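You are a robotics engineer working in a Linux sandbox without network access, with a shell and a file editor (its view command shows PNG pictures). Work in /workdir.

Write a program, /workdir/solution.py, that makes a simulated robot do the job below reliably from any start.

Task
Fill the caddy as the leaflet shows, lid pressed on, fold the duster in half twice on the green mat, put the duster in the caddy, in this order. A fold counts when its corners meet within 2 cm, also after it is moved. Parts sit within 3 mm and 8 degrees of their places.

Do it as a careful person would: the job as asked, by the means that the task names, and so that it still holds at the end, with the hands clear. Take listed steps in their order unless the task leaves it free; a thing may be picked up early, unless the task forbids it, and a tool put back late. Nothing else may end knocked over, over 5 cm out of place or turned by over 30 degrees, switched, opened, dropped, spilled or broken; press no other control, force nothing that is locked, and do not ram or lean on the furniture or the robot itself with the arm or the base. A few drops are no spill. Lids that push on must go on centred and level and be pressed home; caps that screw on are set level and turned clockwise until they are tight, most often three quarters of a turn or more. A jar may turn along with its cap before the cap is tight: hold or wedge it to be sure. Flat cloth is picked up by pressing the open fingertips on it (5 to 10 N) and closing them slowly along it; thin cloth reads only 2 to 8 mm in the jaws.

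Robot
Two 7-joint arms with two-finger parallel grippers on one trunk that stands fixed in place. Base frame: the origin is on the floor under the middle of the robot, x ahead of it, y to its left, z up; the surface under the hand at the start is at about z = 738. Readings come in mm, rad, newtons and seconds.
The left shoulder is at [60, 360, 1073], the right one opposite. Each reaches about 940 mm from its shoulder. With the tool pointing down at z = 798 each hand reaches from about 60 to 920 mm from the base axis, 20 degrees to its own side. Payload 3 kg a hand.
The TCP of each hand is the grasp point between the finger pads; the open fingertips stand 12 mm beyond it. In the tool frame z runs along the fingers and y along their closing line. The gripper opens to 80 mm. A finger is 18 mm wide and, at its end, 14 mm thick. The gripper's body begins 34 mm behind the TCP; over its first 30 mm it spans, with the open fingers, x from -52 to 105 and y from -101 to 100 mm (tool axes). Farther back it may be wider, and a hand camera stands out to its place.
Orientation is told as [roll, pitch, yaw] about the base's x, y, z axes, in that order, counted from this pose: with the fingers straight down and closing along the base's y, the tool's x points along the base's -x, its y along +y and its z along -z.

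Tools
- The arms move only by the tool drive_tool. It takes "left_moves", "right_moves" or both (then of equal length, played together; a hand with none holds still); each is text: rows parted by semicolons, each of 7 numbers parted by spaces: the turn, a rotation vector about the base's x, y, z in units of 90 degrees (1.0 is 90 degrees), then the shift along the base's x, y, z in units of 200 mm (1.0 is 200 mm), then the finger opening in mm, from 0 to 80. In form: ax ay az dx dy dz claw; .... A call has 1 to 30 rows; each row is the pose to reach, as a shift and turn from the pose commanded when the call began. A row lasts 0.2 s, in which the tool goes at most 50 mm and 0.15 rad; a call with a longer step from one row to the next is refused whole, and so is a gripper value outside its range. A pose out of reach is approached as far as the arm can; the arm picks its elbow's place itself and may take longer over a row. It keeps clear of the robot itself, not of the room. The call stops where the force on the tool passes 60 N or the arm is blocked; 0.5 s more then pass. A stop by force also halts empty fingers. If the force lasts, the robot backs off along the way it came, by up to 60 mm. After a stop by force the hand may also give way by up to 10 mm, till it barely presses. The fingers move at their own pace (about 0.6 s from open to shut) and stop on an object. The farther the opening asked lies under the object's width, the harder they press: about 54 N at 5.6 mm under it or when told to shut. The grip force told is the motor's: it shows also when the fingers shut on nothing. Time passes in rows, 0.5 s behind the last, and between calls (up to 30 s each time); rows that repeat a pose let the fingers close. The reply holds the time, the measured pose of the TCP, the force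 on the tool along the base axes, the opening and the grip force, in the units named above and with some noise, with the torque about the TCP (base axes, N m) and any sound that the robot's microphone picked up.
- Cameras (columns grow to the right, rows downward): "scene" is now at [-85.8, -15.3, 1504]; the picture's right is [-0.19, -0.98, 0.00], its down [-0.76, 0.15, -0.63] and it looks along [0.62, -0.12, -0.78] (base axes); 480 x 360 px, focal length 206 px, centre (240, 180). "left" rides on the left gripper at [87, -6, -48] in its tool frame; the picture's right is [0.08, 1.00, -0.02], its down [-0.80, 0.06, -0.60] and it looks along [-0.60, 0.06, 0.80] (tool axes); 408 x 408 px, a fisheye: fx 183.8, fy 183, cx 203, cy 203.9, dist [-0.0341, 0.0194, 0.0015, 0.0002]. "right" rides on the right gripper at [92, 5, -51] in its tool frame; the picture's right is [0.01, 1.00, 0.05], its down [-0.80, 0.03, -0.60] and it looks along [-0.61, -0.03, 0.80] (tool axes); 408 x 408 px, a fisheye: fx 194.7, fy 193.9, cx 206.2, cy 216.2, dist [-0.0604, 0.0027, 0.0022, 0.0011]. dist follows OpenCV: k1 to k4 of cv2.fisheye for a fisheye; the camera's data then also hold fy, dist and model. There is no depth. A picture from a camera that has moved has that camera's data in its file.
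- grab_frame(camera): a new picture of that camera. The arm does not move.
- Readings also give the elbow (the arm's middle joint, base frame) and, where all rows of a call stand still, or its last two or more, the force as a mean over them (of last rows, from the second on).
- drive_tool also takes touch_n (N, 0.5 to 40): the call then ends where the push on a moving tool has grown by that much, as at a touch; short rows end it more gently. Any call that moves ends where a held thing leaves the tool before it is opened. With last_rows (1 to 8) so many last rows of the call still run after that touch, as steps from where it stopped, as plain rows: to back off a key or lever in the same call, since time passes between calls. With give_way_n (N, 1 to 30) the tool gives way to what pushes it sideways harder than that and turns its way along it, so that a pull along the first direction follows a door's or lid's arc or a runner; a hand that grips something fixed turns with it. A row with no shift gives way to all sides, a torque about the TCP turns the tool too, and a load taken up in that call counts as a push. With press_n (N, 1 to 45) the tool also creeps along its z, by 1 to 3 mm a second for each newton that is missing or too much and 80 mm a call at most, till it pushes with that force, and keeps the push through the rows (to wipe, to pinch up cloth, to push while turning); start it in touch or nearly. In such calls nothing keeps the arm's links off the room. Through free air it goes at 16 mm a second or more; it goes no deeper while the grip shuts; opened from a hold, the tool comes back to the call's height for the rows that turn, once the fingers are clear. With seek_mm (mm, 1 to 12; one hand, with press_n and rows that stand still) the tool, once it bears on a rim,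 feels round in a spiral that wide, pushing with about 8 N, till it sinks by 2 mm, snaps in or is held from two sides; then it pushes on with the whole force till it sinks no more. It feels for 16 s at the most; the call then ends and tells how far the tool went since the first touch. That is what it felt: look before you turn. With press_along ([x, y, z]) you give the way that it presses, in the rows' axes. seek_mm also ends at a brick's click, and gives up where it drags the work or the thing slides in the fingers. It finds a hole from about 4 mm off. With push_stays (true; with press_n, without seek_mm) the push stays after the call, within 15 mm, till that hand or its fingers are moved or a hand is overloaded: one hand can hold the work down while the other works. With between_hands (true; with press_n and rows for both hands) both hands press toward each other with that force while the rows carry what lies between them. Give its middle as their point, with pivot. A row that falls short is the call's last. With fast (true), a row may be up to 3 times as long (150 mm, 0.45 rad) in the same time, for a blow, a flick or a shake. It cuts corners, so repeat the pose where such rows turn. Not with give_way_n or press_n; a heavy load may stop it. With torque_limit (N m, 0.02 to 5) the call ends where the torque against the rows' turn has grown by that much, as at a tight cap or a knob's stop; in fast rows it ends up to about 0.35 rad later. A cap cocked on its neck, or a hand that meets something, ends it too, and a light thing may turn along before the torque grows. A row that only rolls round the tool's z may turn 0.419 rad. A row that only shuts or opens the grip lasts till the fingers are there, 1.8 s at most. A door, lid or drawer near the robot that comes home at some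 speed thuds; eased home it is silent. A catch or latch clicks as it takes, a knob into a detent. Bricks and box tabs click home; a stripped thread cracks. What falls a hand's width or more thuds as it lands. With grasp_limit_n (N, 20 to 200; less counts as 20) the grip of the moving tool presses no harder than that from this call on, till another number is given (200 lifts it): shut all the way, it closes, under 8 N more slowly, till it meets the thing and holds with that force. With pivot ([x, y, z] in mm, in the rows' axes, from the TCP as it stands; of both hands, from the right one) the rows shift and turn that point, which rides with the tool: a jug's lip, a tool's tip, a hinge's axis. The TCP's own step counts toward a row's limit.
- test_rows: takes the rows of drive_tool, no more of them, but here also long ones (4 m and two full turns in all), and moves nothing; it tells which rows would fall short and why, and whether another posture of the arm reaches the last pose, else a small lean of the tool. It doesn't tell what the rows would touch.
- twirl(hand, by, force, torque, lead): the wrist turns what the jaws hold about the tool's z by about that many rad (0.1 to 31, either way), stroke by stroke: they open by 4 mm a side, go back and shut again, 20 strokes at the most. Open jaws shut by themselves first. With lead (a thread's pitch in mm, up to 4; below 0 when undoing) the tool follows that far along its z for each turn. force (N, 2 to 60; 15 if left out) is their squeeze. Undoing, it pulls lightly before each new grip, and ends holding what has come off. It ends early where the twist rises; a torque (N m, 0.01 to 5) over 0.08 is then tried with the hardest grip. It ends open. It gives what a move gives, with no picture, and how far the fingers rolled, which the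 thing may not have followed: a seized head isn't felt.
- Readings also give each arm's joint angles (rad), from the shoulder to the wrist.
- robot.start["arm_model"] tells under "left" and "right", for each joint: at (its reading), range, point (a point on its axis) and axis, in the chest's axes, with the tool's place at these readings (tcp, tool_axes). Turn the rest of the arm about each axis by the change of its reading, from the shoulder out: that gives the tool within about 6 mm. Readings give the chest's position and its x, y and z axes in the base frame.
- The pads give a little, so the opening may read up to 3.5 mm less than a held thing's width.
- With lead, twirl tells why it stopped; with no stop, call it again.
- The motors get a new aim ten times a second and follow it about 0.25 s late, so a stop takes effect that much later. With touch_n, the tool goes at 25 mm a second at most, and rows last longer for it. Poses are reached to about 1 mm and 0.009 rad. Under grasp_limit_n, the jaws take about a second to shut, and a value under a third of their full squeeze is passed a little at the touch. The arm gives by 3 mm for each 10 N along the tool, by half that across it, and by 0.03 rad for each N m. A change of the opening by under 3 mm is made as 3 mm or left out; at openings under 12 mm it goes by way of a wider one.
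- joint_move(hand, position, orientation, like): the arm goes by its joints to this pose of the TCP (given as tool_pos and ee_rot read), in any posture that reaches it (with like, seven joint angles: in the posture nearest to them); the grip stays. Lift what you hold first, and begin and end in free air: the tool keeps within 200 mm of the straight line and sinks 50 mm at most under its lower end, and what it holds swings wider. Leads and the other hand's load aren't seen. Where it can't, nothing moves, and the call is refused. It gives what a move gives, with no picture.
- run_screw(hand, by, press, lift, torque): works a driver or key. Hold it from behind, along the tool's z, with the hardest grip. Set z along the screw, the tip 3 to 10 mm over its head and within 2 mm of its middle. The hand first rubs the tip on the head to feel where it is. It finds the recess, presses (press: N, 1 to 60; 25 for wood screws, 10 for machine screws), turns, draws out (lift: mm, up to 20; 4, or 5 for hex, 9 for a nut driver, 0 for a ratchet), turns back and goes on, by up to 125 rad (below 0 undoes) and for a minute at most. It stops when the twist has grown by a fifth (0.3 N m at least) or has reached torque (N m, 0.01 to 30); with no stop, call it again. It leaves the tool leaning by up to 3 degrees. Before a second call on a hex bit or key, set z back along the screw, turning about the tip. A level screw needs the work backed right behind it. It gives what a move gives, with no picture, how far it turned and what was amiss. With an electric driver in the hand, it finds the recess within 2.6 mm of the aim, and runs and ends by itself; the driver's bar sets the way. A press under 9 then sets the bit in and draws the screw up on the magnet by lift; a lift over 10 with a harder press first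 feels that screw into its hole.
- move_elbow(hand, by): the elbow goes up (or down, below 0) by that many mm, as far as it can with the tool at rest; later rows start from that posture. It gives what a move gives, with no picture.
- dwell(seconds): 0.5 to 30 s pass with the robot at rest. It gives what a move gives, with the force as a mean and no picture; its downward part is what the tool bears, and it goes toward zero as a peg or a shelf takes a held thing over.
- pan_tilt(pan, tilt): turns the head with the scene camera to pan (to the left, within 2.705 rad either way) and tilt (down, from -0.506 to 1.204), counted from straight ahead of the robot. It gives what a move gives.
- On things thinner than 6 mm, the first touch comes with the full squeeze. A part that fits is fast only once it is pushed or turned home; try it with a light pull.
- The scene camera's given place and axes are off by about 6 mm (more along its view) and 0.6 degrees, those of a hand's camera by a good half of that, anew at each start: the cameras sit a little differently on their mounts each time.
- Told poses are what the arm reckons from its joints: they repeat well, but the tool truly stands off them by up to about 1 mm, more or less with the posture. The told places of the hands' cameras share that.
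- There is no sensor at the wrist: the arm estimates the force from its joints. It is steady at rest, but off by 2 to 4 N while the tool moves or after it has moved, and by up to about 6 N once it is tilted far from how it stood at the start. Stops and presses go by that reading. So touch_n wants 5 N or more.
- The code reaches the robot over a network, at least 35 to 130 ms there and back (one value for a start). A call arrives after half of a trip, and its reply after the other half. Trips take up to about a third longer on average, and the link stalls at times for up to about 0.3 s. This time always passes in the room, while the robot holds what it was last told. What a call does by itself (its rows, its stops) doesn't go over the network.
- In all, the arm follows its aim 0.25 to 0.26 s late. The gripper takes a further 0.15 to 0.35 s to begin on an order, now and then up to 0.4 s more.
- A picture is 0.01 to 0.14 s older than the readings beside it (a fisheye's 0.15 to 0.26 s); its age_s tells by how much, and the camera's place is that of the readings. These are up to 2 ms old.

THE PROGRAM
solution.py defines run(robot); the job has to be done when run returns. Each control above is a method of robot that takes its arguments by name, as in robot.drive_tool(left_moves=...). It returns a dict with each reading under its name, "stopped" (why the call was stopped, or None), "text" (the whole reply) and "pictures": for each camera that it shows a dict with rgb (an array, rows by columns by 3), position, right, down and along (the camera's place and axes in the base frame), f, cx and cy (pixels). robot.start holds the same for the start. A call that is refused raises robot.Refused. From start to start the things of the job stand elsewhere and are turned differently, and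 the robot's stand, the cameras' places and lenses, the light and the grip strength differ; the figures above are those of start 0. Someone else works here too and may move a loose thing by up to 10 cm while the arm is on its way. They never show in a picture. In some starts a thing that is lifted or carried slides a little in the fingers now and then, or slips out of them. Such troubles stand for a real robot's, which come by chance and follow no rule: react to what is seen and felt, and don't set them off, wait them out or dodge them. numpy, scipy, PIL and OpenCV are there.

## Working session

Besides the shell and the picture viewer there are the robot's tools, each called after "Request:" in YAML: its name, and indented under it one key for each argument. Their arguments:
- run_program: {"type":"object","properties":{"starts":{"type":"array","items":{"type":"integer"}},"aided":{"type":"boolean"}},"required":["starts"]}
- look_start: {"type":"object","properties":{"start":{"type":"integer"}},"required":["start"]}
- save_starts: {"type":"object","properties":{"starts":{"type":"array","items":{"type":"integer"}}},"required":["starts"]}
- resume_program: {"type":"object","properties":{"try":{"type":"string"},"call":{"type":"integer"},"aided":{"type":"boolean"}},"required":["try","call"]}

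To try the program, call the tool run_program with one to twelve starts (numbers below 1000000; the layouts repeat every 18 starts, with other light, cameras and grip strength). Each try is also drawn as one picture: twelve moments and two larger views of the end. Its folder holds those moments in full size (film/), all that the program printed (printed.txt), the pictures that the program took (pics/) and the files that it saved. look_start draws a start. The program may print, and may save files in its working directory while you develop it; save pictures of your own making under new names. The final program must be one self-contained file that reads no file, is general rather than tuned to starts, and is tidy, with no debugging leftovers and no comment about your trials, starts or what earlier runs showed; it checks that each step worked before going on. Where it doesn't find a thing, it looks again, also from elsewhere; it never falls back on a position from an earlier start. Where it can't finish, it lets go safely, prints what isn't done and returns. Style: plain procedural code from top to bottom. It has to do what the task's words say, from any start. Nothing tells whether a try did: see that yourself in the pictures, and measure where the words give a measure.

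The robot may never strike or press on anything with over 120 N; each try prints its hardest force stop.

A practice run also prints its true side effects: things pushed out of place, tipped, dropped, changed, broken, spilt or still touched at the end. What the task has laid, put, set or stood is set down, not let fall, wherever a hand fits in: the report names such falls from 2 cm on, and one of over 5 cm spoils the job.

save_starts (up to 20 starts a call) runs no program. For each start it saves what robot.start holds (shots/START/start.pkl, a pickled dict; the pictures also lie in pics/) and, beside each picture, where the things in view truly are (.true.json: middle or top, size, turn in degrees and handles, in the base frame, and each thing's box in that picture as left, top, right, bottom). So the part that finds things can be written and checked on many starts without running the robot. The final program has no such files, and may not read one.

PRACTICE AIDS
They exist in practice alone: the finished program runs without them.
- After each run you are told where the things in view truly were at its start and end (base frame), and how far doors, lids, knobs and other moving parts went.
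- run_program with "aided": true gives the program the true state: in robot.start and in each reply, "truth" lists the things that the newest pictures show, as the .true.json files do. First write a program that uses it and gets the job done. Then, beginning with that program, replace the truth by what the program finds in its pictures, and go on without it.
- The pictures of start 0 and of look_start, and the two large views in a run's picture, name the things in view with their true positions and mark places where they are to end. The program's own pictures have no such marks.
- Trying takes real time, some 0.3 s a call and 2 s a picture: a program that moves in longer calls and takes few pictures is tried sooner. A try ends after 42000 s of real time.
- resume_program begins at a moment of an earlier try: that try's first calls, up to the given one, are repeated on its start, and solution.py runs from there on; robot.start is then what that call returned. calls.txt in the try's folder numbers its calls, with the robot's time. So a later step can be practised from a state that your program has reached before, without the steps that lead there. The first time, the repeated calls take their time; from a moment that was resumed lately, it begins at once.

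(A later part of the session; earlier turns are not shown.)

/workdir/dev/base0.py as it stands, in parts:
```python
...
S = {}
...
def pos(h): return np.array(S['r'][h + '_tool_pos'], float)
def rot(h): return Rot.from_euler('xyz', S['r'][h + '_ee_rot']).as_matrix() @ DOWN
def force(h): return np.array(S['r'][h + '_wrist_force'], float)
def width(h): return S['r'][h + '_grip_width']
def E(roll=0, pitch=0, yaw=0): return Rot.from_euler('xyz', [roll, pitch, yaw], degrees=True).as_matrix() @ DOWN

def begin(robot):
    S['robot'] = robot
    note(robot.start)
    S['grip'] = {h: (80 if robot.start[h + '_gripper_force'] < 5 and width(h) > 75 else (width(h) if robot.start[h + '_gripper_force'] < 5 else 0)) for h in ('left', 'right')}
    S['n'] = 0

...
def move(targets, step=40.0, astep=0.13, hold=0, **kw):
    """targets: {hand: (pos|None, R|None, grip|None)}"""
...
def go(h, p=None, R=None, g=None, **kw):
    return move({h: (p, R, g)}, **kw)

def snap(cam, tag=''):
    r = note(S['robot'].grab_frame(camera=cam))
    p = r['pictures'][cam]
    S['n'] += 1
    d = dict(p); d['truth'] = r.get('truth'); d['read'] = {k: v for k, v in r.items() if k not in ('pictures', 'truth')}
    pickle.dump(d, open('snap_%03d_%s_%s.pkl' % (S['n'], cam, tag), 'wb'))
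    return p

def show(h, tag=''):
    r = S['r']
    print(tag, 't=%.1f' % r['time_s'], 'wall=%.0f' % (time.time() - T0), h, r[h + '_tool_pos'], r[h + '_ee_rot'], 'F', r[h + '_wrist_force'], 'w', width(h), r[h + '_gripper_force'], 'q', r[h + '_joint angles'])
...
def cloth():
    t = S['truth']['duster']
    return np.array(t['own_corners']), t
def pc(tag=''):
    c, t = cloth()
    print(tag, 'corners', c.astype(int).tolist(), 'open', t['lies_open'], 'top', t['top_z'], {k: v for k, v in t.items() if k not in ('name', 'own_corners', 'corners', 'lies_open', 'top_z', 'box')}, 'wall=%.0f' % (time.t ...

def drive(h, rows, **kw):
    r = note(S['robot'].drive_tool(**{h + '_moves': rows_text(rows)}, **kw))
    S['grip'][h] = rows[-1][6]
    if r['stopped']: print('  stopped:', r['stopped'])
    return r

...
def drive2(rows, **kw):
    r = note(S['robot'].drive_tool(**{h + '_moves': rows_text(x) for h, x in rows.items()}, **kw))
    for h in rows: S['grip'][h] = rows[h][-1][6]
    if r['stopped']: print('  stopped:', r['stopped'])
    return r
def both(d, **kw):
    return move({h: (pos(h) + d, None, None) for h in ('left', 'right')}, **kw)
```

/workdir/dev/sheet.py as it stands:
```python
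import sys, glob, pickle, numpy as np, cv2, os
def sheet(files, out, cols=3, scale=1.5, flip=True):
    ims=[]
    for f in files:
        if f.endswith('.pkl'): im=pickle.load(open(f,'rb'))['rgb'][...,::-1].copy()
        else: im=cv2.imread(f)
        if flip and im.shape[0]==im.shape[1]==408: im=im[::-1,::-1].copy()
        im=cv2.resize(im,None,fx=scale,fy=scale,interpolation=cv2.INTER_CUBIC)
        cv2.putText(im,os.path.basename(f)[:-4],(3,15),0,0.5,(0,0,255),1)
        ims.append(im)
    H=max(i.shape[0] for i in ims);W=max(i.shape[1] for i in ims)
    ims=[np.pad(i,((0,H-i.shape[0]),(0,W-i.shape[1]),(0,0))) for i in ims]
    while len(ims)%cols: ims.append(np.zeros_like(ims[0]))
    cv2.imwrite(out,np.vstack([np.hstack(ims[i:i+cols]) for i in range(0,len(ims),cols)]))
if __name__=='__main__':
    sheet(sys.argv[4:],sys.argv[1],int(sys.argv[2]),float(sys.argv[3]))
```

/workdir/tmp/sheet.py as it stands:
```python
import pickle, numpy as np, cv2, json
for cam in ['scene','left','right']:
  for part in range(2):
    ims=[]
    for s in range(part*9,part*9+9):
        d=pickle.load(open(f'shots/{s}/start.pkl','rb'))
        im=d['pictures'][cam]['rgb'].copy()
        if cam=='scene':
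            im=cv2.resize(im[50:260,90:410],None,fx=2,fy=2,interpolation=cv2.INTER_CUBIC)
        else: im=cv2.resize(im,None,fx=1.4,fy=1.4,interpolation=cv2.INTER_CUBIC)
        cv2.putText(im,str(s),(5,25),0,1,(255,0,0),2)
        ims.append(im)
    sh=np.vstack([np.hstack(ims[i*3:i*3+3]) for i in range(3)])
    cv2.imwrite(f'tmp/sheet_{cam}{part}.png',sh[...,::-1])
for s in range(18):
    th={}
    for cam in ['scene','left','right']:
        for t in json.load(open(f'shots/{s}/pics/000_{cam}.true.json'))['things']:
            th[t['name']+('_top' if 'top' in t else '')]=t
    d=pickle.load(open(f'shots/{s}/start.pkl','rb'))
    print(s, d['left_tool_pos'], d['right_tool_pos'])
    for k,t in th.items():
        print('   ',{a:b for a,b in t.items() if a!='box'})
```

View /workdir/tmp/a.png

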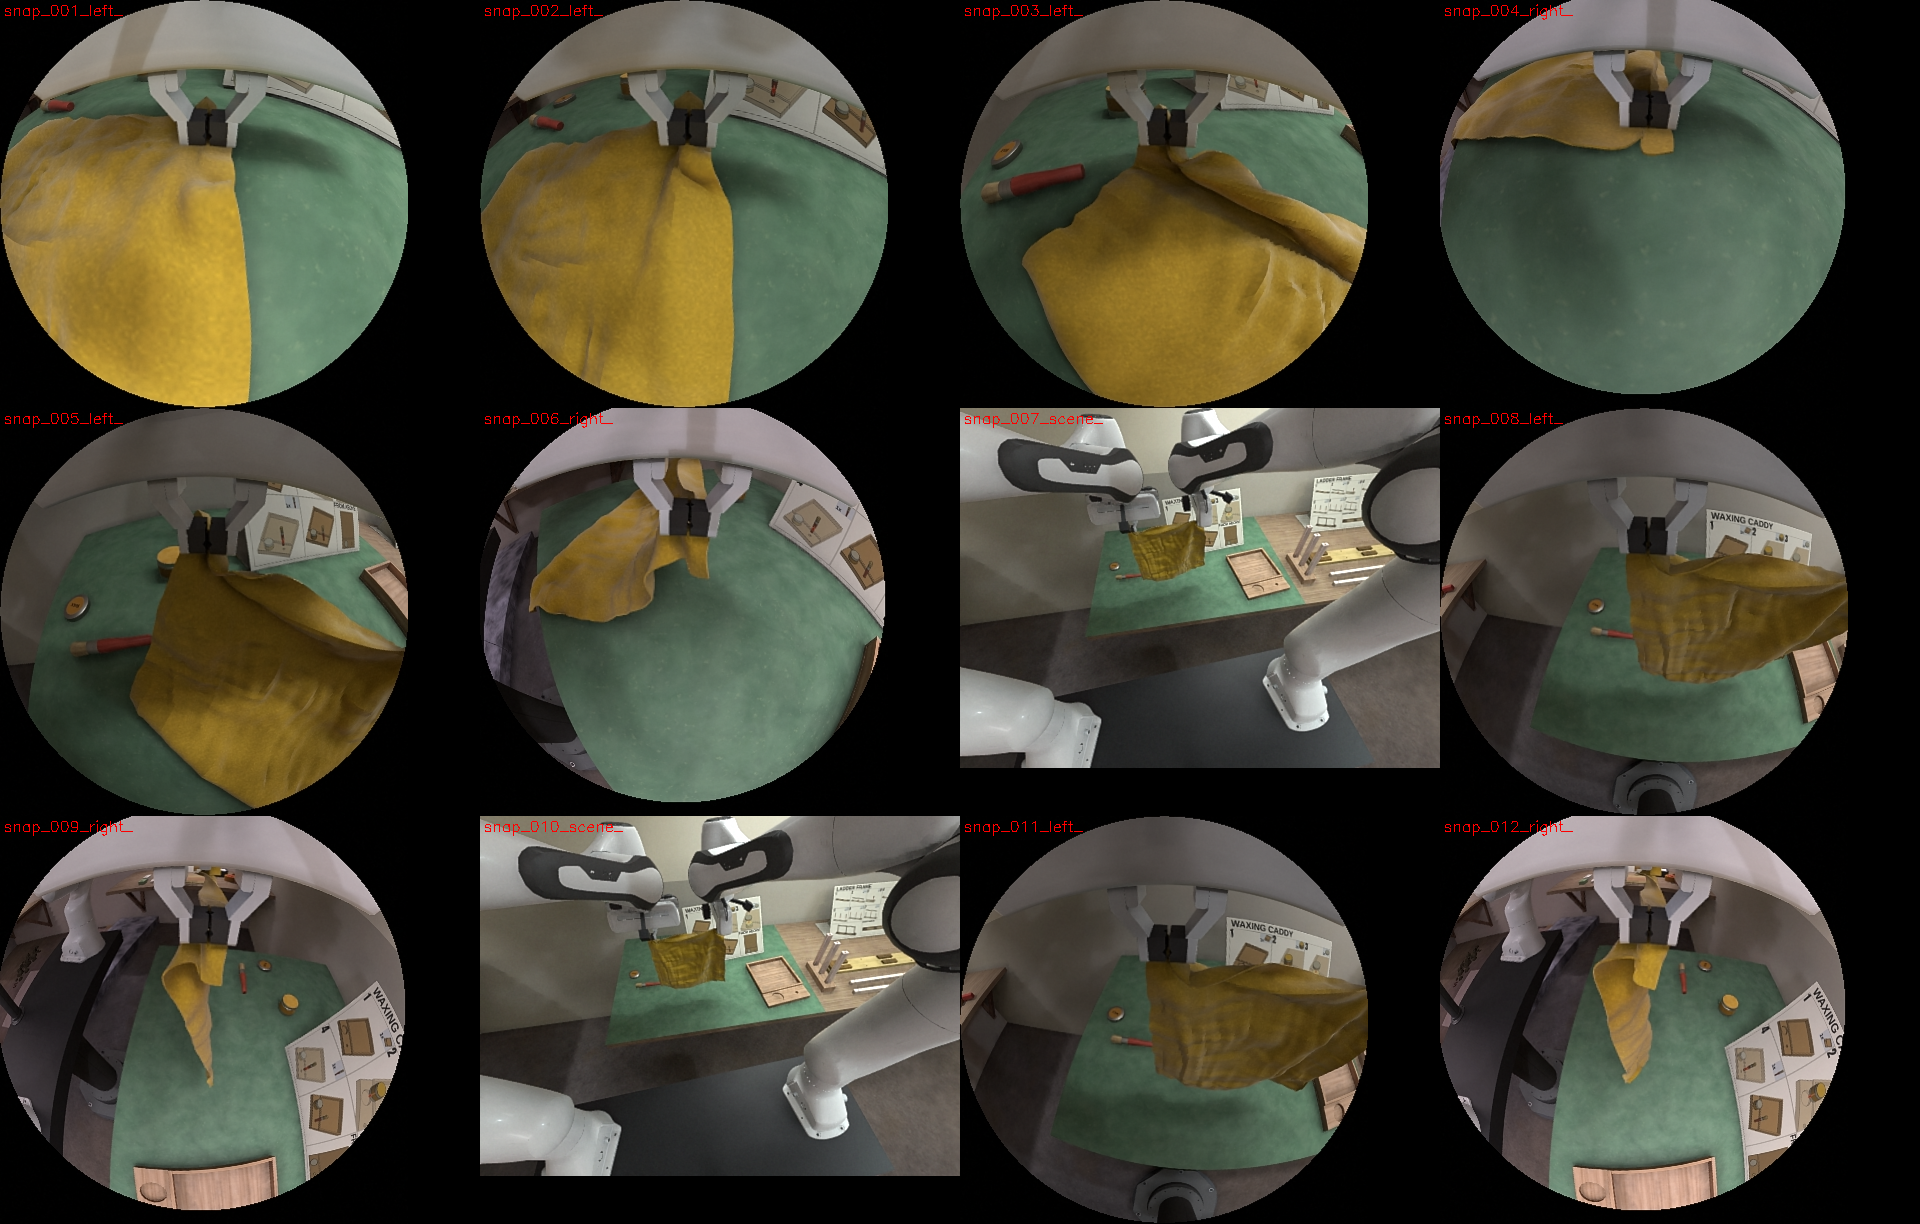

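```bash
cd /workdir && tail -2 runs/011_start0/calls.txt; cat dev/base0.py > solution.py; cat >> solution.py <<'E'

def run(robot):
    begin(robot)
    for i in range(8):
        d = pos('left') - pos('right'); d /= np.linalg.norm(d)
        go('right', pos('right') - 8 * d, hold=2); snap('scene'); print(np.linalg.norm(pos('left') - pos('right')), force('left'), force('right'), width('left'), width('right')); pc()
        if (force('right') - force('left')) @ d > 14: break
    go('right', pos('right') + 12 * d)
    both([160, 0, -60]); snap('scene'); pc()
    both([-40, 0, -80]); snap('scene'); pc()
    both([-200, 0, -200]); snap('scene'); pc()
    move({'left': (None, None, 30), 'right': (None, None, 30)}, hold=2); snap('scene'); pc()
    move({'left': (pos('left') + [0, 0, 100], None, 80), 'right': (pos('right') + [0, 0, 100], None, 80)})
    go('right', [450, -350, 1000], E())
    go('left', [610, -40, 960], E(0, 25, 0)); snap('left'); pc(); snap('scene')
E
```

```text
66 83.9 s grab_frame
67 84.0 s grab_frame
```

Request:
resume_program:
  try: "011_start0"
  call: 67
  aided: true

```text
start 0: the program ran to its end; ended at 102 s after 20 calls; force stops 0; side effects: none; picture: runs/012_start0/film.png
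truly, at the start (base frame, mm): wax tin middle [774.0, 75.0, 757.0], turned 113.0 degrees; wax brush middle [653.0, 185.0, 747.0], turned 169.0 degrees; tin lid middle [744.0, 258.0, 743.0], turned 63.0 degrees; duster middle [500.0, 203.0, 754.0], its own corners [[593.0, 241.0, 739.0], [589.0, 159.0, 752.0], [394.0, 193.0, 738.0], [473.0, 301.0, 738.0]], 27% lying open; green mat top [699.0, -129.0, 738.0], turned -92.0 degrees; caddy top [583.0, -429.0, 743.0], turned -85.0 degrees; caddy middle [548.0, -432.0, 752.0], turned -85.0 degrees; waxing caddy leaflet middle [848.0, -241.0, 865.0], turned -85.0 degrees
truly, at the end (base frame, mm): wax tin middle [774.0, 75.0, 757.0], turned 113.0 degrees; wax brush middle [653.0, 185.0, 747.0], turned 169.0 degrees; tin lid middle [744.0, 258.0, 743.0], turned 63.0 degrees; duster middle [536.0, -37.0, 740.0], its own corners [[458.0, -172.0, 745.0], [668.0, -178.0, 749.0], [671.0, 110.0, 741.0], [447.0, 66.0, 754.0]], 83% lying open; green mat top [699.0, -129.0, 738.0], turned -92.0 degrees; caddy top [583.0, -429.0, 743.0], turned -85.0 degrees; caddy middle [548.0, -432.0, 752.0], turned -85.0 degrees; waxing caddy leaflet middle [848.0, -241.0, 865.0], turned -85.0 degrees; ladder rung middle [466.0, -655.0, 848.0], turned -92.0 degrees; ladder rung middle [529.0, -657.0, 848.0], turned -92.0 degrees; ladder rung middle [591.0, -660.0, 848.0], turned -92.0 degrees; rung stand middle [529.0, -657.0, 753.0], turned -2.0 degrees
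233.10004290003894 [ 1.2 -0.3 -3. ] [-1.4  1.5 -3. ] 2.1 1.6
 corners [[528, -168, 1068], [517, -170, 845], [536, 110, 838], [543, 73, 1079]] open 0.11 top 1100.0 {'centre': [522.0, -34.0, 975.0]} wall=169 t 85.1
240.1000416493092 [ 0.9 -2.3 -3. ] [-0.8  5.5 -3.2] 2.1 1.6
 corners [[528, -175, 1067], [516, -176, 845], [533, 106, 838], [544, 71, 1084]] open 0.1 top 1100.0 {'centre': [521.0, -39.0, 976.0]} wall=174 t 86.3
244.30010233317546 [ 1.4 -6.9 -2.6] [-2.8  8.3 -2.7] 2.1 1.6
 corners [[526, -179, 1065], [516, -179, 844], [533, 104, 838], [543, 69, 1083]] open 0.1 top 1100.0 {'centre': [520.0, -41.0, 976.0]} wall=178 t 87.5
 corners [[683, -174, 1007], [690, -172, 785], [713, 111, 781], [704, 72, 1023]] open 0.14 top 1041.0 {'centre': [689.0, -35.0, 916.0]} wall=187 t 89.8
 corners [[644, -173, 926], [671, -177, 749], [675, 108, 741], [663, 72, 942]] open 0.19 top 960.0 {'centre': [639.0, -36.0, 840.0]} wall=192 t 91.0
 corners [[447, -177, 752], [668, -178, 749], [671, 110, 741], [463, 72, 753]] open 0.81 top 762.0 {'centre': [537.0, -36.0, 741.0]} wall=202 t 93.2
 corners [[458, -172, 745], [668, -178, 749], [671, 110, 741], [452, 67, 747]] open 0.83 top 759.0 {'centre': [536.0, -36.0, 740.0]} wall=207 t 94.8
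 corners [[458, -172, 745], [668, -178, 749], [671, 110, 741], [447, 66, 754]] open 0.83 top 759.0 {'centre': [536.0, -37.0, 740.0]} wall=215 t 101.4
```

```bash
cd /workdir && python3 dev/sheet.py tmp/a.png 2 1.5 $(ls runs/012_start0/snap_*.pkl | tail -2); tail -1 runs/012_start0/calls.txt
```

```text
87 101.5 s grab_frame
```

View /workdir/tmp/a.png

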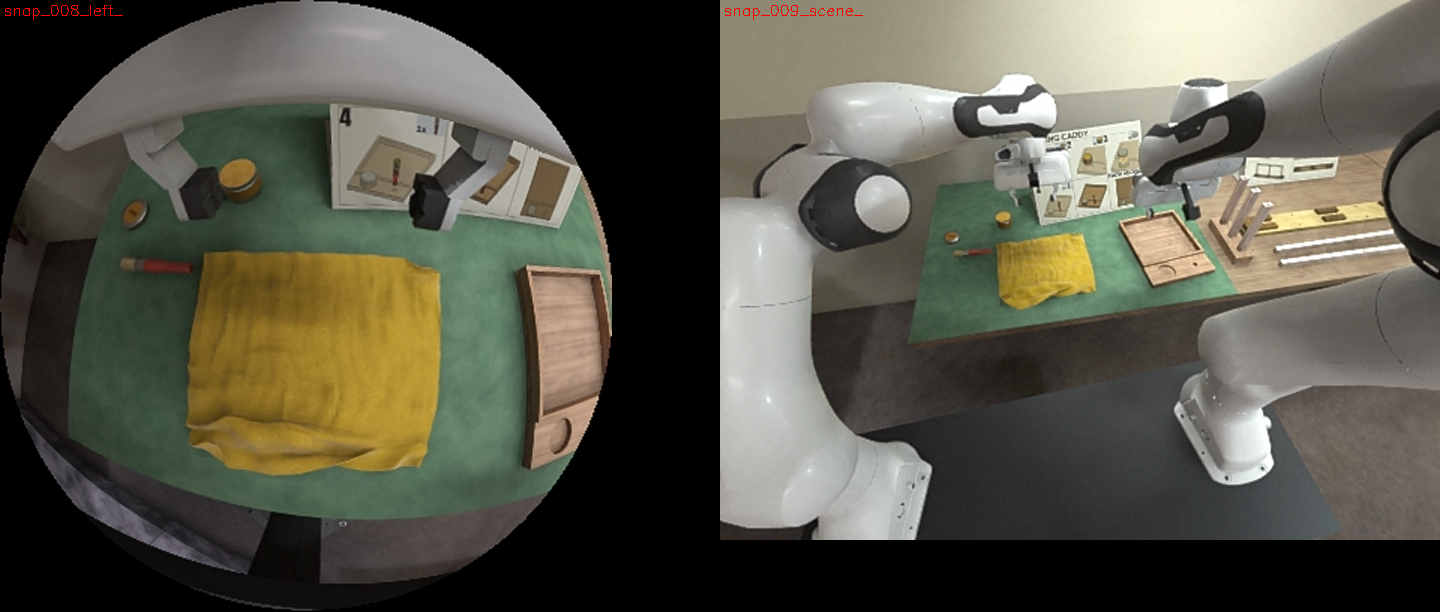

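```bash
cd /workdir && cat dev/base0.py > solution.py; cat >> solution.py <<'E'

def pinch2(h, p, R, zt, op=30, press=7, n=3):
    go(h, [p[0], p[1], zt + 60], R, op)
    go(h, [p[0], p[1], zt + 16], R, op, step=25)
    t = S['r']['time_s']
    r = drive(h, [[0] * 6 + [op]] * 3 + [[0] * 6 + [g] for g in np.linspace(op, 0, n + 1)[1:]], press_n=press)
    print('pinch took', r['time_s'] - t, pos(h), width(h), r[h + '_gripper_force'], force(h))

def run(robot):
    begin(robot)
    snap('left'); 
    go('right', [600, -60, 790], E(0, -20, 70))
    for name, inset, yaw, op in [('a', 15, 45, 30), ('b', 12, -45, 40), ('c', 20, 45, 20), ('d', 20, -45, 24)]:
        snap('right'); c, _ = cloth()
        d = np.array([-1, -1, 0]) / 2 ** .5
        p = c[2] + inset * d
        print(name, p); pc()
        pinch2('left', p, E(0, 0, yaw), 738, op); snap('left', name + 'pinched'); pc('pinched')
        go('left', pos('left') + [0, 0, 50] + 10 * d); snap('left', name + 'up'); snap('right', name + 'up'); pc('up'); print(pos('left'), width('left'), S['r']['left_gripper_force'])
        go('left', [p[0] + 5, p[1] + 5, 756]); go('left', g=op, hold=1)
        go('left', pos('left') + [0, 0, 50]); snap('left', name + 'rel'); pc('released')
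E
```

```text
(no output)
```

Request:
resume_program:
  try: "012_start0"
  call: 87
  aided: true

```text
start 0: the program ran to its end; ended at 158 s after 50 calls; force stops 0; side effects: none; picture: runs/013_start0/film.png
truly, at the start (base frame, mm): wax tin middle [774.0, 75.0, 757.0], turned 113.0 degrees; wax brush middle [653.0, 185.0, 747.0], turned 169.0 degrees; tin lid middle [744.0, 258.0, 743.0], turned 63.0 degrees; duster middle [500.0, 203.0, 754.0], its own corners [[593.0, 241.0, 739.0], [589.0, 159.0, 752.0], [394.0, 193.0, 738.0], [473.0, 301.0, 738.0]], 27% lying open; green mat top [699.0, -129.0, 738.0], turned -92.0 degrees; caddy top [583.0, -429.0, 743.0], turned -85.0 degrees; caddy middle [548.0, -432.0, 752.0], turned -85.0 degrees; waxing caddy leaflet middle [848.0, -241.0, 865.0], turned -85.0 degrees
truly, at the end (base frame, mm): wax tin middle [774.0, 75.0, 757.0], turned 113.0 degrees; wax brush middle [655.0, 194.0, 747.0], turned 169.0 degrees; tin lid middle [744.0, 258.0, 743.0], turned 63.0 degrees; duster middle [557.0, -16.0, 740.0], its own corners [[484.0, -150.0, 742.0], [690.0, -155.0, 749.0], [686.0, 124.0, 742.0], [451.0, 88.0, 757.0]], 86% lying open; green mat top [699.0, -129.0, 738.0], turned -92.0 degrees; caddy top [583.0, -429.0, 743.0], turned -85.0 degrees; waxing caddy leaflet middle [848.0, -241.0, 865.0], turned -85.0 degrees; caddy middle [548.0, -432.0, 752.0], turned -85.0 degrees
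.0]} wall=80 t 115.1
[652.9  92.9 795.1] 2.1 34.1
released corners [[462, -170, 746], [672, -170, 749], [676, 115, 743], [442, 69, 755]] open 0.83 top 758.0 {'centre': [538.0, -33.0, 741.0]} wall=87 t 118.4
b [667.51471863 106.51471863 743.        ]
 corners [[462, -170, 746], [672, -170, 749], [676, 115, 743], [442, 69, 755]] open 0.83 top 758.0 {'centre': [538.0, -33.0, 741.0]} wall=87 t 118.4
pinch took 3.1000000000000085 [668.8 104.8 751.5] 1.7 54.2 [-0.9  0.5  6.9]
pinched corners [[472, -160, 742], [678, -167, 749], [665, 109, 748], [440, 77, 757]] open 0.86 top 757.0 {'centre': [547.0, -26.0, 740.0]} wall=101 t 125.7
up corners [[472, -160, 742], [680, -165, 749], [657, 103, 793], [440, 78, 756]] open 0.85 top 793.0 {'centre': [547.0, -26.0, 743.0]} wall=105 t 126.8
[660.5  99.3 796.3] 1.7 54.3
released corners [[478, -156, 742], [684, -161, 749], [680, 120, 745], [442, 79, 756]] open 0.87 top 757.0 {'centre': [551.0, -22.0, 740.0]} wall=114 t 130.2
c [665.85786438 105.85786438 745.        ]
 corners [[478, -156, 742], [684, -161, 749], [680, 120, 745], [442, 79, 756]] open 0.87 top 757.0 {'centre': [551.0, -22.0, 740.0]} wall=114 t 130.2
pinch took 7.300000000000011 [667.1 105.3 751.6] 0.0 25.4 [ 0.1 -0.2  6.6]
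pinched corners [[479, -156, 743], [688, -156, 749], [680, 127, 749], [446, 85, 757]] open 0.85 top 758.0 {'centre': [553.0, -21.0, 740.0]} wall=142 t 142.0
up corners [[479, -156, 743], [688, -156, 749], [685, 127, 747], [446, 85, 757]] open 0.85 top 758.0 {'centre': [552.0, -21.0, 740.0]} wall=145 t 143.0
[658.3  99.3 795. ] 0.0 25.0
released corners [[479, -156, 743], [688, -156, 749], [685, 127, 747], [446, 85, 757]] open 0.85 top 758.0 {'centre': [552.0, -21.0, 740.0]} wall=149 t 146.3
d [670.85786438 112.85786438 747.        ]
 corners [[479, -156, 743], [688, -156, 749], [685, 127, 747], [446, 85, 757]] open 0.85 top 758.0 {'centre': [552.0, -21.0, 740.0]} wall=150 t 146.3
pinch took 2.1999999999999886 [671.8 112.3 751.6] 0.0 41.9 [-0.3 -0.7  5.1]
pinched corners [[484, -150, 742], [690, -155, 749], [680, 119, 738], [451, 88, 757]] open 0.85 top 758.0 {'centre': [558.0, -16.0, 740.0]} wall=161 t 153.0
up corners [[484, -150, 742], [690, -155, 749], [686, 123, 743], [451, 88, 757]] open 0.86 top 758.0 {'centre': [557.0, -16.0, 740.0]} wall=164 t 154.1
[663.4 106.2 797.6] 0.0 41.4
released corners [[484, -150, 742], [690, -155, 749], [686, 124, 742], [451, 88, 757]] open 0.86 top 758.0 {'centre': [557.0, -16.0, 740.0]} wall=169 t 157.4
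```

```bash
cd /workdir && python3 dev/sheet.py tmp/a.png 4 1.1 $(ls runs/013_start0/snap_*_[abcd]*.pkl); cut -c1-130 runs/013_start0/printed.txt | head -16
```

```text
a [660.39339828  99.39339828 741.        ]
 corners [[458, -172, 745], [668, -178, 749], [671, 110, 741], [447, 66, 754]] open 0.83 top 759.0 {'centre': [536.0, -37.0, 740.0
pinch took 6.8999999999999915 [662.2  98.4 751.4] 2.1 34.2 [ 0.3 -0.5  7.6]
pinched corners [[461, -171, 746], [671, -173, 749], [673, 110, 744], [442, 69, 754]] open 0.82 top 758.0 {'centre': [537.0, -35.0
up corners [[461, -171, 746], [671, -173, 749], [664, 104, 788], [442, 69, 754]] open 0.81 top 792.0 {'centre': [536.0, -35.0, 744
[652.9  92.9 795.1] 2.1 34.1
released corners [[462, -170, 746], [672, -170, 749], [676, 115, 743], [442, 69, 755]] open 0.83 top 758.0 {'centre': [538.0, -33.
b [667.51471863 106.51471863 743.        ]
 corners [[462, -170, 746], [672, -170, 749], [676, 115, 743], [442, 69, 755]] open 0.83 top 758.0 {'centre': [538.0, -33.0, 741.0
pinch took 3.1000000000000085 [668.8 104.8 751.5] 1.7 54.2 [-0.9  0.5  6.9]
pinched corners [[472, -160, 742], [678, -167, 749], [665, 109, 748], [440, 77, 757]] open 0.86 top 757.0 {'centre': [547.0, -26.0
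up corners [[472, -160, 742], [680, -165, 749], [657, 103, 793], [440, 78, 756]] open 0.85 top 793.0 {'centre': [547.0, -26.0, 743
[660.5  99.3 796.3] 1.7 54.3
released corners [[478, -156, 742], [684, -161, 749], [680, 120, 745], [442, 79, 756]] open 0.87 top 757.0 {'centre': [551.0, -22.
c [665.85786438 105.85786438 745.        ]
 corners [[478, -156, 742], [684, -161, 749], [680, 120, 745], [442, 79, 756]] open 0.87 top 757.0 {'centre': [551.0, -22.0, 740.0
```

View /workdir/tmp/a.png

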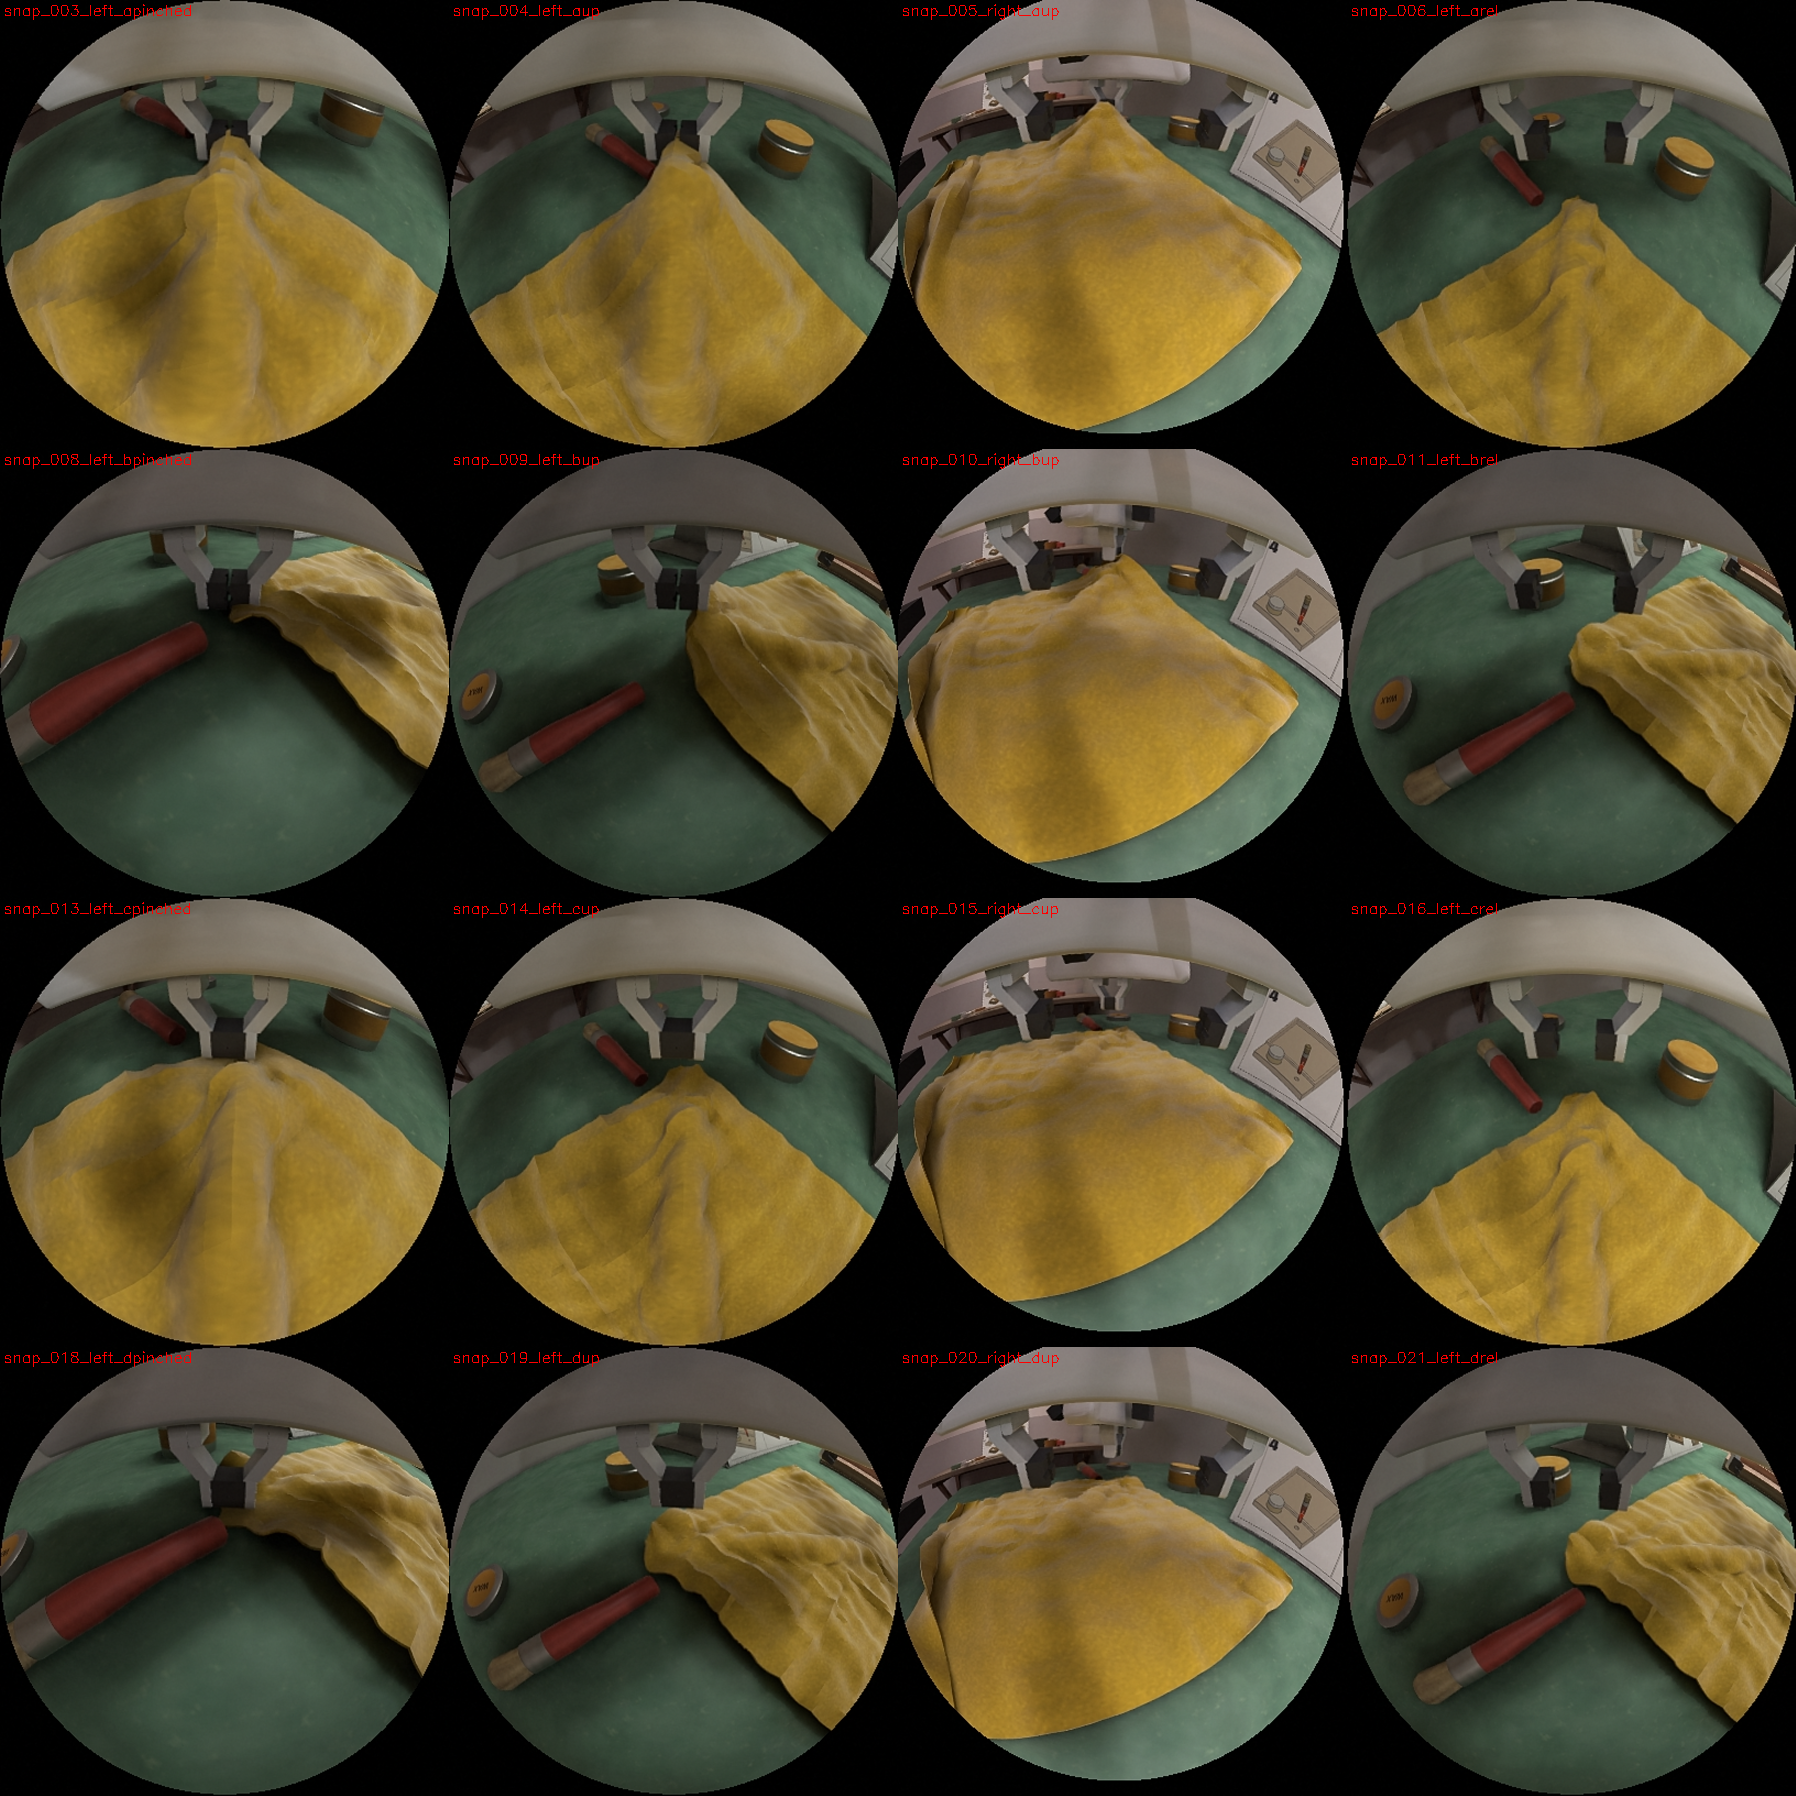

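```bash
cd /workdir && cat >> dev/base0.py <<'E'

def path(ways, step=35.0, astep=0.13, hold=0, **kw):
    """ways: list of {hand: (p, R)}; all the same hands"""
    hands = list(ways[0])
    cur = {h: (pos(h), rot(h)) for h in hands}
    poses = []
    for w in ways:
        w = {h: (cur[h][0] if w[h][0] is None else np.asarray(w[h][0], float), cur[h][1] if w[h][1] is None else w[h][1]) for h in hands}
        rv = {h: Rot.from_matrix(w[h][1] @ cur[h][1].T).as_rotvec() for h in hands}
        n = max([1] + [int(np.ceil(max(np.linalg.norm(w[h][0] - cur[h][0]) / step, np.linalg.norm(rv[h]) / astep))) for h in hands])
        for i in range(1, n + 1):
            poses.append({h: (cur[h][0] + (w[h][0] - cur[h][0]) * i / n, Rot.from_rotvec(rv[h] * i / n).as_matrix() @ cur[h][1]) for h in hands})
        cur = w
    poses += [poses[-1]] * hold
    while poses:
        part, poses = poses[:30], poses[30:]
        r = drive2({h: [list(Rot.from_matrix(q[h][1] @ rot(h).T).as_rotvec() / (np.pi / 2)) + list((q[h][0] - pos(h)) / 200) + [S['grip'][h]] for q in part] for h in hands}, **kw)
        if r['stopped']: break
    for h in hands:
        e = np.linalg.norm(pos(h) - cur[h][0])
        if e > 4: print('  short', h, e, r['text'][-300:])
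    return r

def pinchn(spec, zt, op=30, press=7, n=3):
    move({h: ([p[0], p[1], zt + 60], R, op) for h, (p, R) in spec.items()})
    move({h: ([p[0], p[1], zt + 17], R, op) for h, (p, R) in spec.items()}, step=25)
    t = S['r']['time_s']
    rows = [[0] * 6 + [op]] * 3 + [[0] * 6 + [g] for g in np.linspace(op, 0, n + 1)[1:]]
    r = drive2({h: rows for h in spec}, press_n=press)
    for h in spec: print('pinch took %.1f' % (r['time_s'] - t), h, pos(h), 'w', width(h), r[h + '_gripper_force'], force(h))
def V(*a): return np.array(a, float)
def unit(v): return v / np.linalg.norm(v)
def tc(tag=''):
    snap('scene', tag); pc(tag)
E
cat dev/base0.py > solution.py; cat >> solution.py <<'E'

def run(robot):
    begin(robot)
    snap('left'); c, _ = cloth()
    pl = c[2] + 15 * unit(V(-1, -1, 0)); pr = c[1] + 15 * unit(V(-1, 1, 0))
    go('left', pl + [0, 0, 100], E(0, 0, 45))
    go('right', pr + [-30, 0, 150], E(0, 0, -30))
    pinchn({'left': (pl, E(0, 0, 45)), 'right': (pr, E(0, 0, -40))}, 738, op=34)
    snap('left'); snap('right'); pc()
    def W(x, z, yaw, dy=0): return {'left': ([x, pl[1] + dy, z], E(0, 0, yaw)), 'right': ([x, pr[1] - dy, z], E(0, 0, -yaw))}
    path([W(640, 800, 45), W(500, 1000, 60), W(500, 1080, 60)], hold=5); tc('hang'); show('left'); show('right')
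    path([W(690, 1050, 60)], step=20, hold=8); tc('far')
    path([W(670, 1000, 60), W(440, 770, 45), W(410, 755, 45)], step=25); tc('down')
    move({'left': (None, None, 34), 'right': (None, None, 34)}, hold=1)
    both([0, 0, 80])
    go('right', [450, -350, 1000], E(), 80)
    go('left', [610, -40, 960], E(0, 25, 0), 80); snap('left'); pc(); snap('scene')
E
```

```text
(no output)
```

Request:
resume_program:
  try: "012_start0"
  call: 87
  aided: true

```text
start 0: the program ran to its end; ended at 134 s after 20 calls; force stops 0; side effects: none; picture: runs/014_start0/film.png
truly, at the start (base frame, mm): wax tin middle [774.0, 75.0, 757.0], turned 113.0 degrees; wax brush middle [653.0, 185.0, 747.0], turned 169.0 degrees; tin lid middle [744.0, 258.0, 743.0], turned 63.0 degrees; duster middle [500.0, 203.0, 754.0], its own corners [[593.0, 241.0, 739.0], [589.0, 159.0, 752.0], [394.0, 193.0, 738.0], [473.0, 301.0, 738.0]], 27% lying open; green mat top [699.0, -129.0, 738.0], turned -92.0 degrees; caddy top [583.0, -429.0, 743.0], turned -85.0 degrees; caddy middle [548.0, -432.0, 752.0], turned -85.0 degrees; waxing caddy leaflet middle [848.0, -241.0, 865.0], turned -85.0 degrees
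truly, at the end (base frame, mm): wax tin middle [774.0, 75.0, 757.0], turned 113.0 degrees; wax brush middle [640.0, 191.0, 747.0], turned 7.0 degrees; tin lid middle [744.0, 258.0, 743.0], turned 63.0 degrees; duster middle [549.0, 74.0, 747.0], its own corners [[524.0, -21.0, 738.0], [645.0, 55.0, 738.0], [414.0, 109.0, 753.0], [654.0, 60.0, 760.0]], 30% lying open; green mat top [699.0, -129.0, 738.0], turned -92.0 degrees; caddy top [583.0, -429.0, 743.0], turned -85.0 degrees; caddy middle [548.0, -432.0, 752.0], turned -85.0 degrees; waxing caddy leaflet middle [848.0, -241.0, 865.0], turned -85.0 degrees; ladder rung middle [466.0, -655.0, 848.0], turned -92.0 degrees; ladder rung middle [529.0, -657.0, 848.0], turned -92.0 degrees; ladder rung middle [591.0, -660.0, 848.0], turned -92.0 degrees; rung stand middle [529.0, -657.0, 753.0], turned -2.0 degrees
pinch took 8.6 left [661.7  97.4 751.5] w 2.6 8.8 [ 0.3 -0.8  8.1]
pinch took 8.6 right [ 659.  -166.   751.7] w 0.1 2.4 [-1.5  3.8  7.3]
 corners [[471, -173, 748], [679, -177, 742], [673, 109, 744], [443, 66, 754]] open 0.79 top 758.0 {'centre': [539.0, -37.0, 741.0]} wall=38 t 116.6
  stopped: stopped in row 3 (right hand): the held thing left the tool; the commanded pose is now the measured one
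  short left 307.07191745489075 low a turn about the tool's z of: [1.571, -5.411]
chest position: [-0.4, -0.0, 1073.1]
chest axes: [[1.0, 0.0, 0.0002], [0.0, 1.0, -0.0001], [-0.0002, 0.0001, 1.0]]
head pan, tilt: [-0.194, 0.892]
stopped in row 3 (right hand): the held thing left the tool; the commanded pose is now the measured one
  short right 306.2963019159093 low a turn about the tool's z of: [1.571, -5.411]
chest position: [-0.4, -0.0, 1073.1]
chest axes: [[1.0, 0.0, 0.0002], [0.0, 1.0, -0.0001], [-0.0002, 0.0001, 1.0]]
head pan, tilt: [-0.194, 0.892]
stopped in row 3 (right hand): the held thing left the tool; the commanded pose is now the measured one
hang corners [[473, -171, 747], [685, -159, 748], [643, 113, 795], [443, 66, 754]] open 0.78 top 797.0 {'centre': [537.0, -33.0, 745.0]} wall=42 t 117.8
 t=117.8 wall=42 left [632.1, 101.1, 802.8] [0.004, 0.003, 0.794] F [-2.2, -1.6, -3.4] w 2.5 7.8 q [0.387, 0.637, 0.037, 1.897, -0.035, 0.613, 1.241]
 t=117.8 wall=42 right [632.4, -168.5, 803.8] [-0.002, 0.0, -0.801] F [-0.3, -1.9, -1.1] w 0.0 0.1 q [0.197, 0.585, 0.124, 2.0, -0.127, 0.567, 1.21]
far corners [[573, -1, 778], [740, 54, 783], [698, 113, 1043], [740, 102, 791]] open 0.15 top 1044.0 {'centre': [666.0, 67.0, 853.0]} wall=57 t 122.6
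down corners [[525, -21, 738], [644, 54, 738], [421, 110, 748], [650, 56, 760]] open 0.29 top 769.0 {'centre': [546.0, 76.0, 747.0]} wall=74 t 127.0
 corners [[524, -21, 738], [645, 55, 738], [414, 109, 753], [654, 60, 760]] open 0.3 top 768.0 {'centre': [549.0, 74.0, 747.0]} wall=85 t 134.3
```

```bash
cd /workdir && python3 dev/sheet.py tmp/a.png 3 1.1 $(ls runs/014_start0/snap_00[2-7]*.pkl); tail -1 runs/014_start0/calls.txt
```

```text
107 134.4 s grab_frame
```

View /workdir/tmp/a.png

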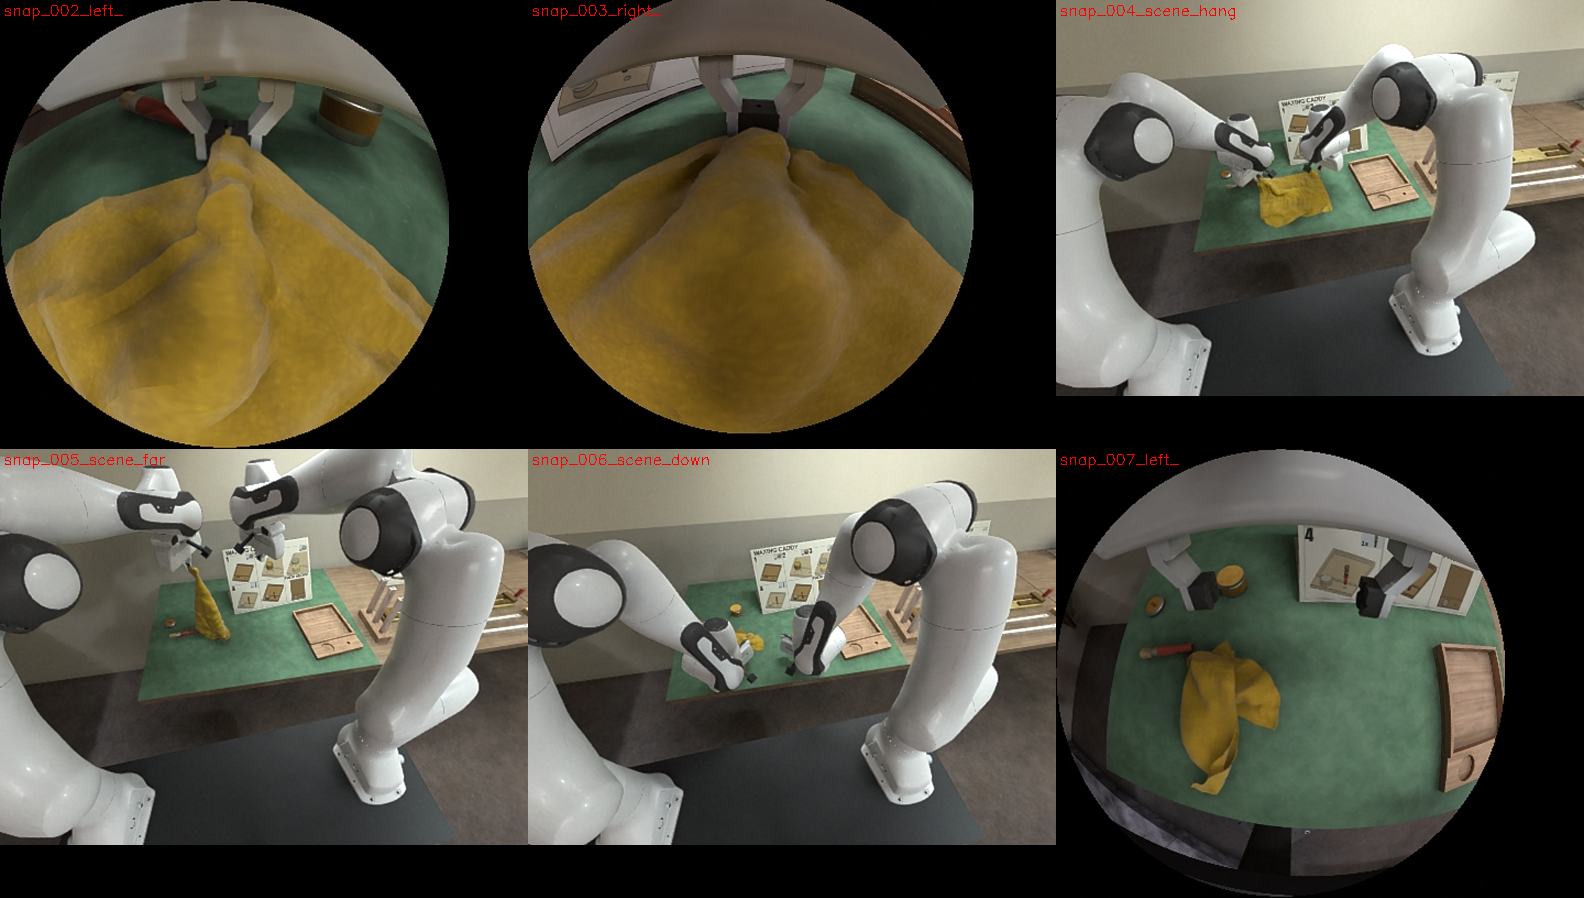

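```bash
cd /workdir && sed -i "s/print('  short', h, e, r\['text'\]\[-300:\])/print('  short', h, round(e))/" dev/base0.py && cat dev/base0.py > solution.py; cat >> solution.py <<'E'

def run(robot):
    begin(robot)
    h = 'left'
    pts = [(x, y) for x in (530, 575, 620) for y in (-125, -70, -10, 50)]
    var = [(op, st, pr) for op in (30, 45) for st in ('fast', 'limit', 'move') for pr in (6, 10)]
    for (x, y), (op, st, pr) in zip(pts, var):
        go(h, [x, y, 780], E(0, 0, 0), op)
        go(h, [x, y, 755], step=25)
        t = S['r']['time_s']
        Z = [0] * 6
        if st == 'fast': r = drive(h, [Z + [op]] * 4 + [Z + [0]] * 2, press_n=pr, grasp_limit_n=200)
        if st == 'limit': r = drive(h, [Z + [op]] * 4 + [Z + [0]] * 2, press_n=pr, grasp_limit_n=45)
        if st == 'move': r = drive(h, [Z + [op]] * 4 + [[0, 0, 0, 0.0005 * (i + 1), 0, 0, g] for i, g in enumerate(np.linspace(op, 0, 7)[1:])] + [[0, 0, 0, 0.003, 0, 0, 0]] * 2, press_n=pr, grasp_limit_n=200)
        s = '%s took %.1f z %.1f w %.1f gf %.1f fz %.1f' % ((op, st, pr), r['time_s'] - t, pos(h)[2], width(h), r[h + '_gripper_force'], force(h)[2])
        r = go(h, [x, y, 775]); print(s, '-> w', width(h), r[h + '_gripper_force']); snap(h)
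        go(h, [x, y, 753])
        drive(h, [Z + [0]] * 2 + [Z + [op + 5]], press_n=4, grasp_limit_n=200)
        go(h, [x, y, 780])
    go('left', [610, -40, 960], E(0, 25, 0), 80); snap('left'); pc()
E
```

```text
(no output)
```

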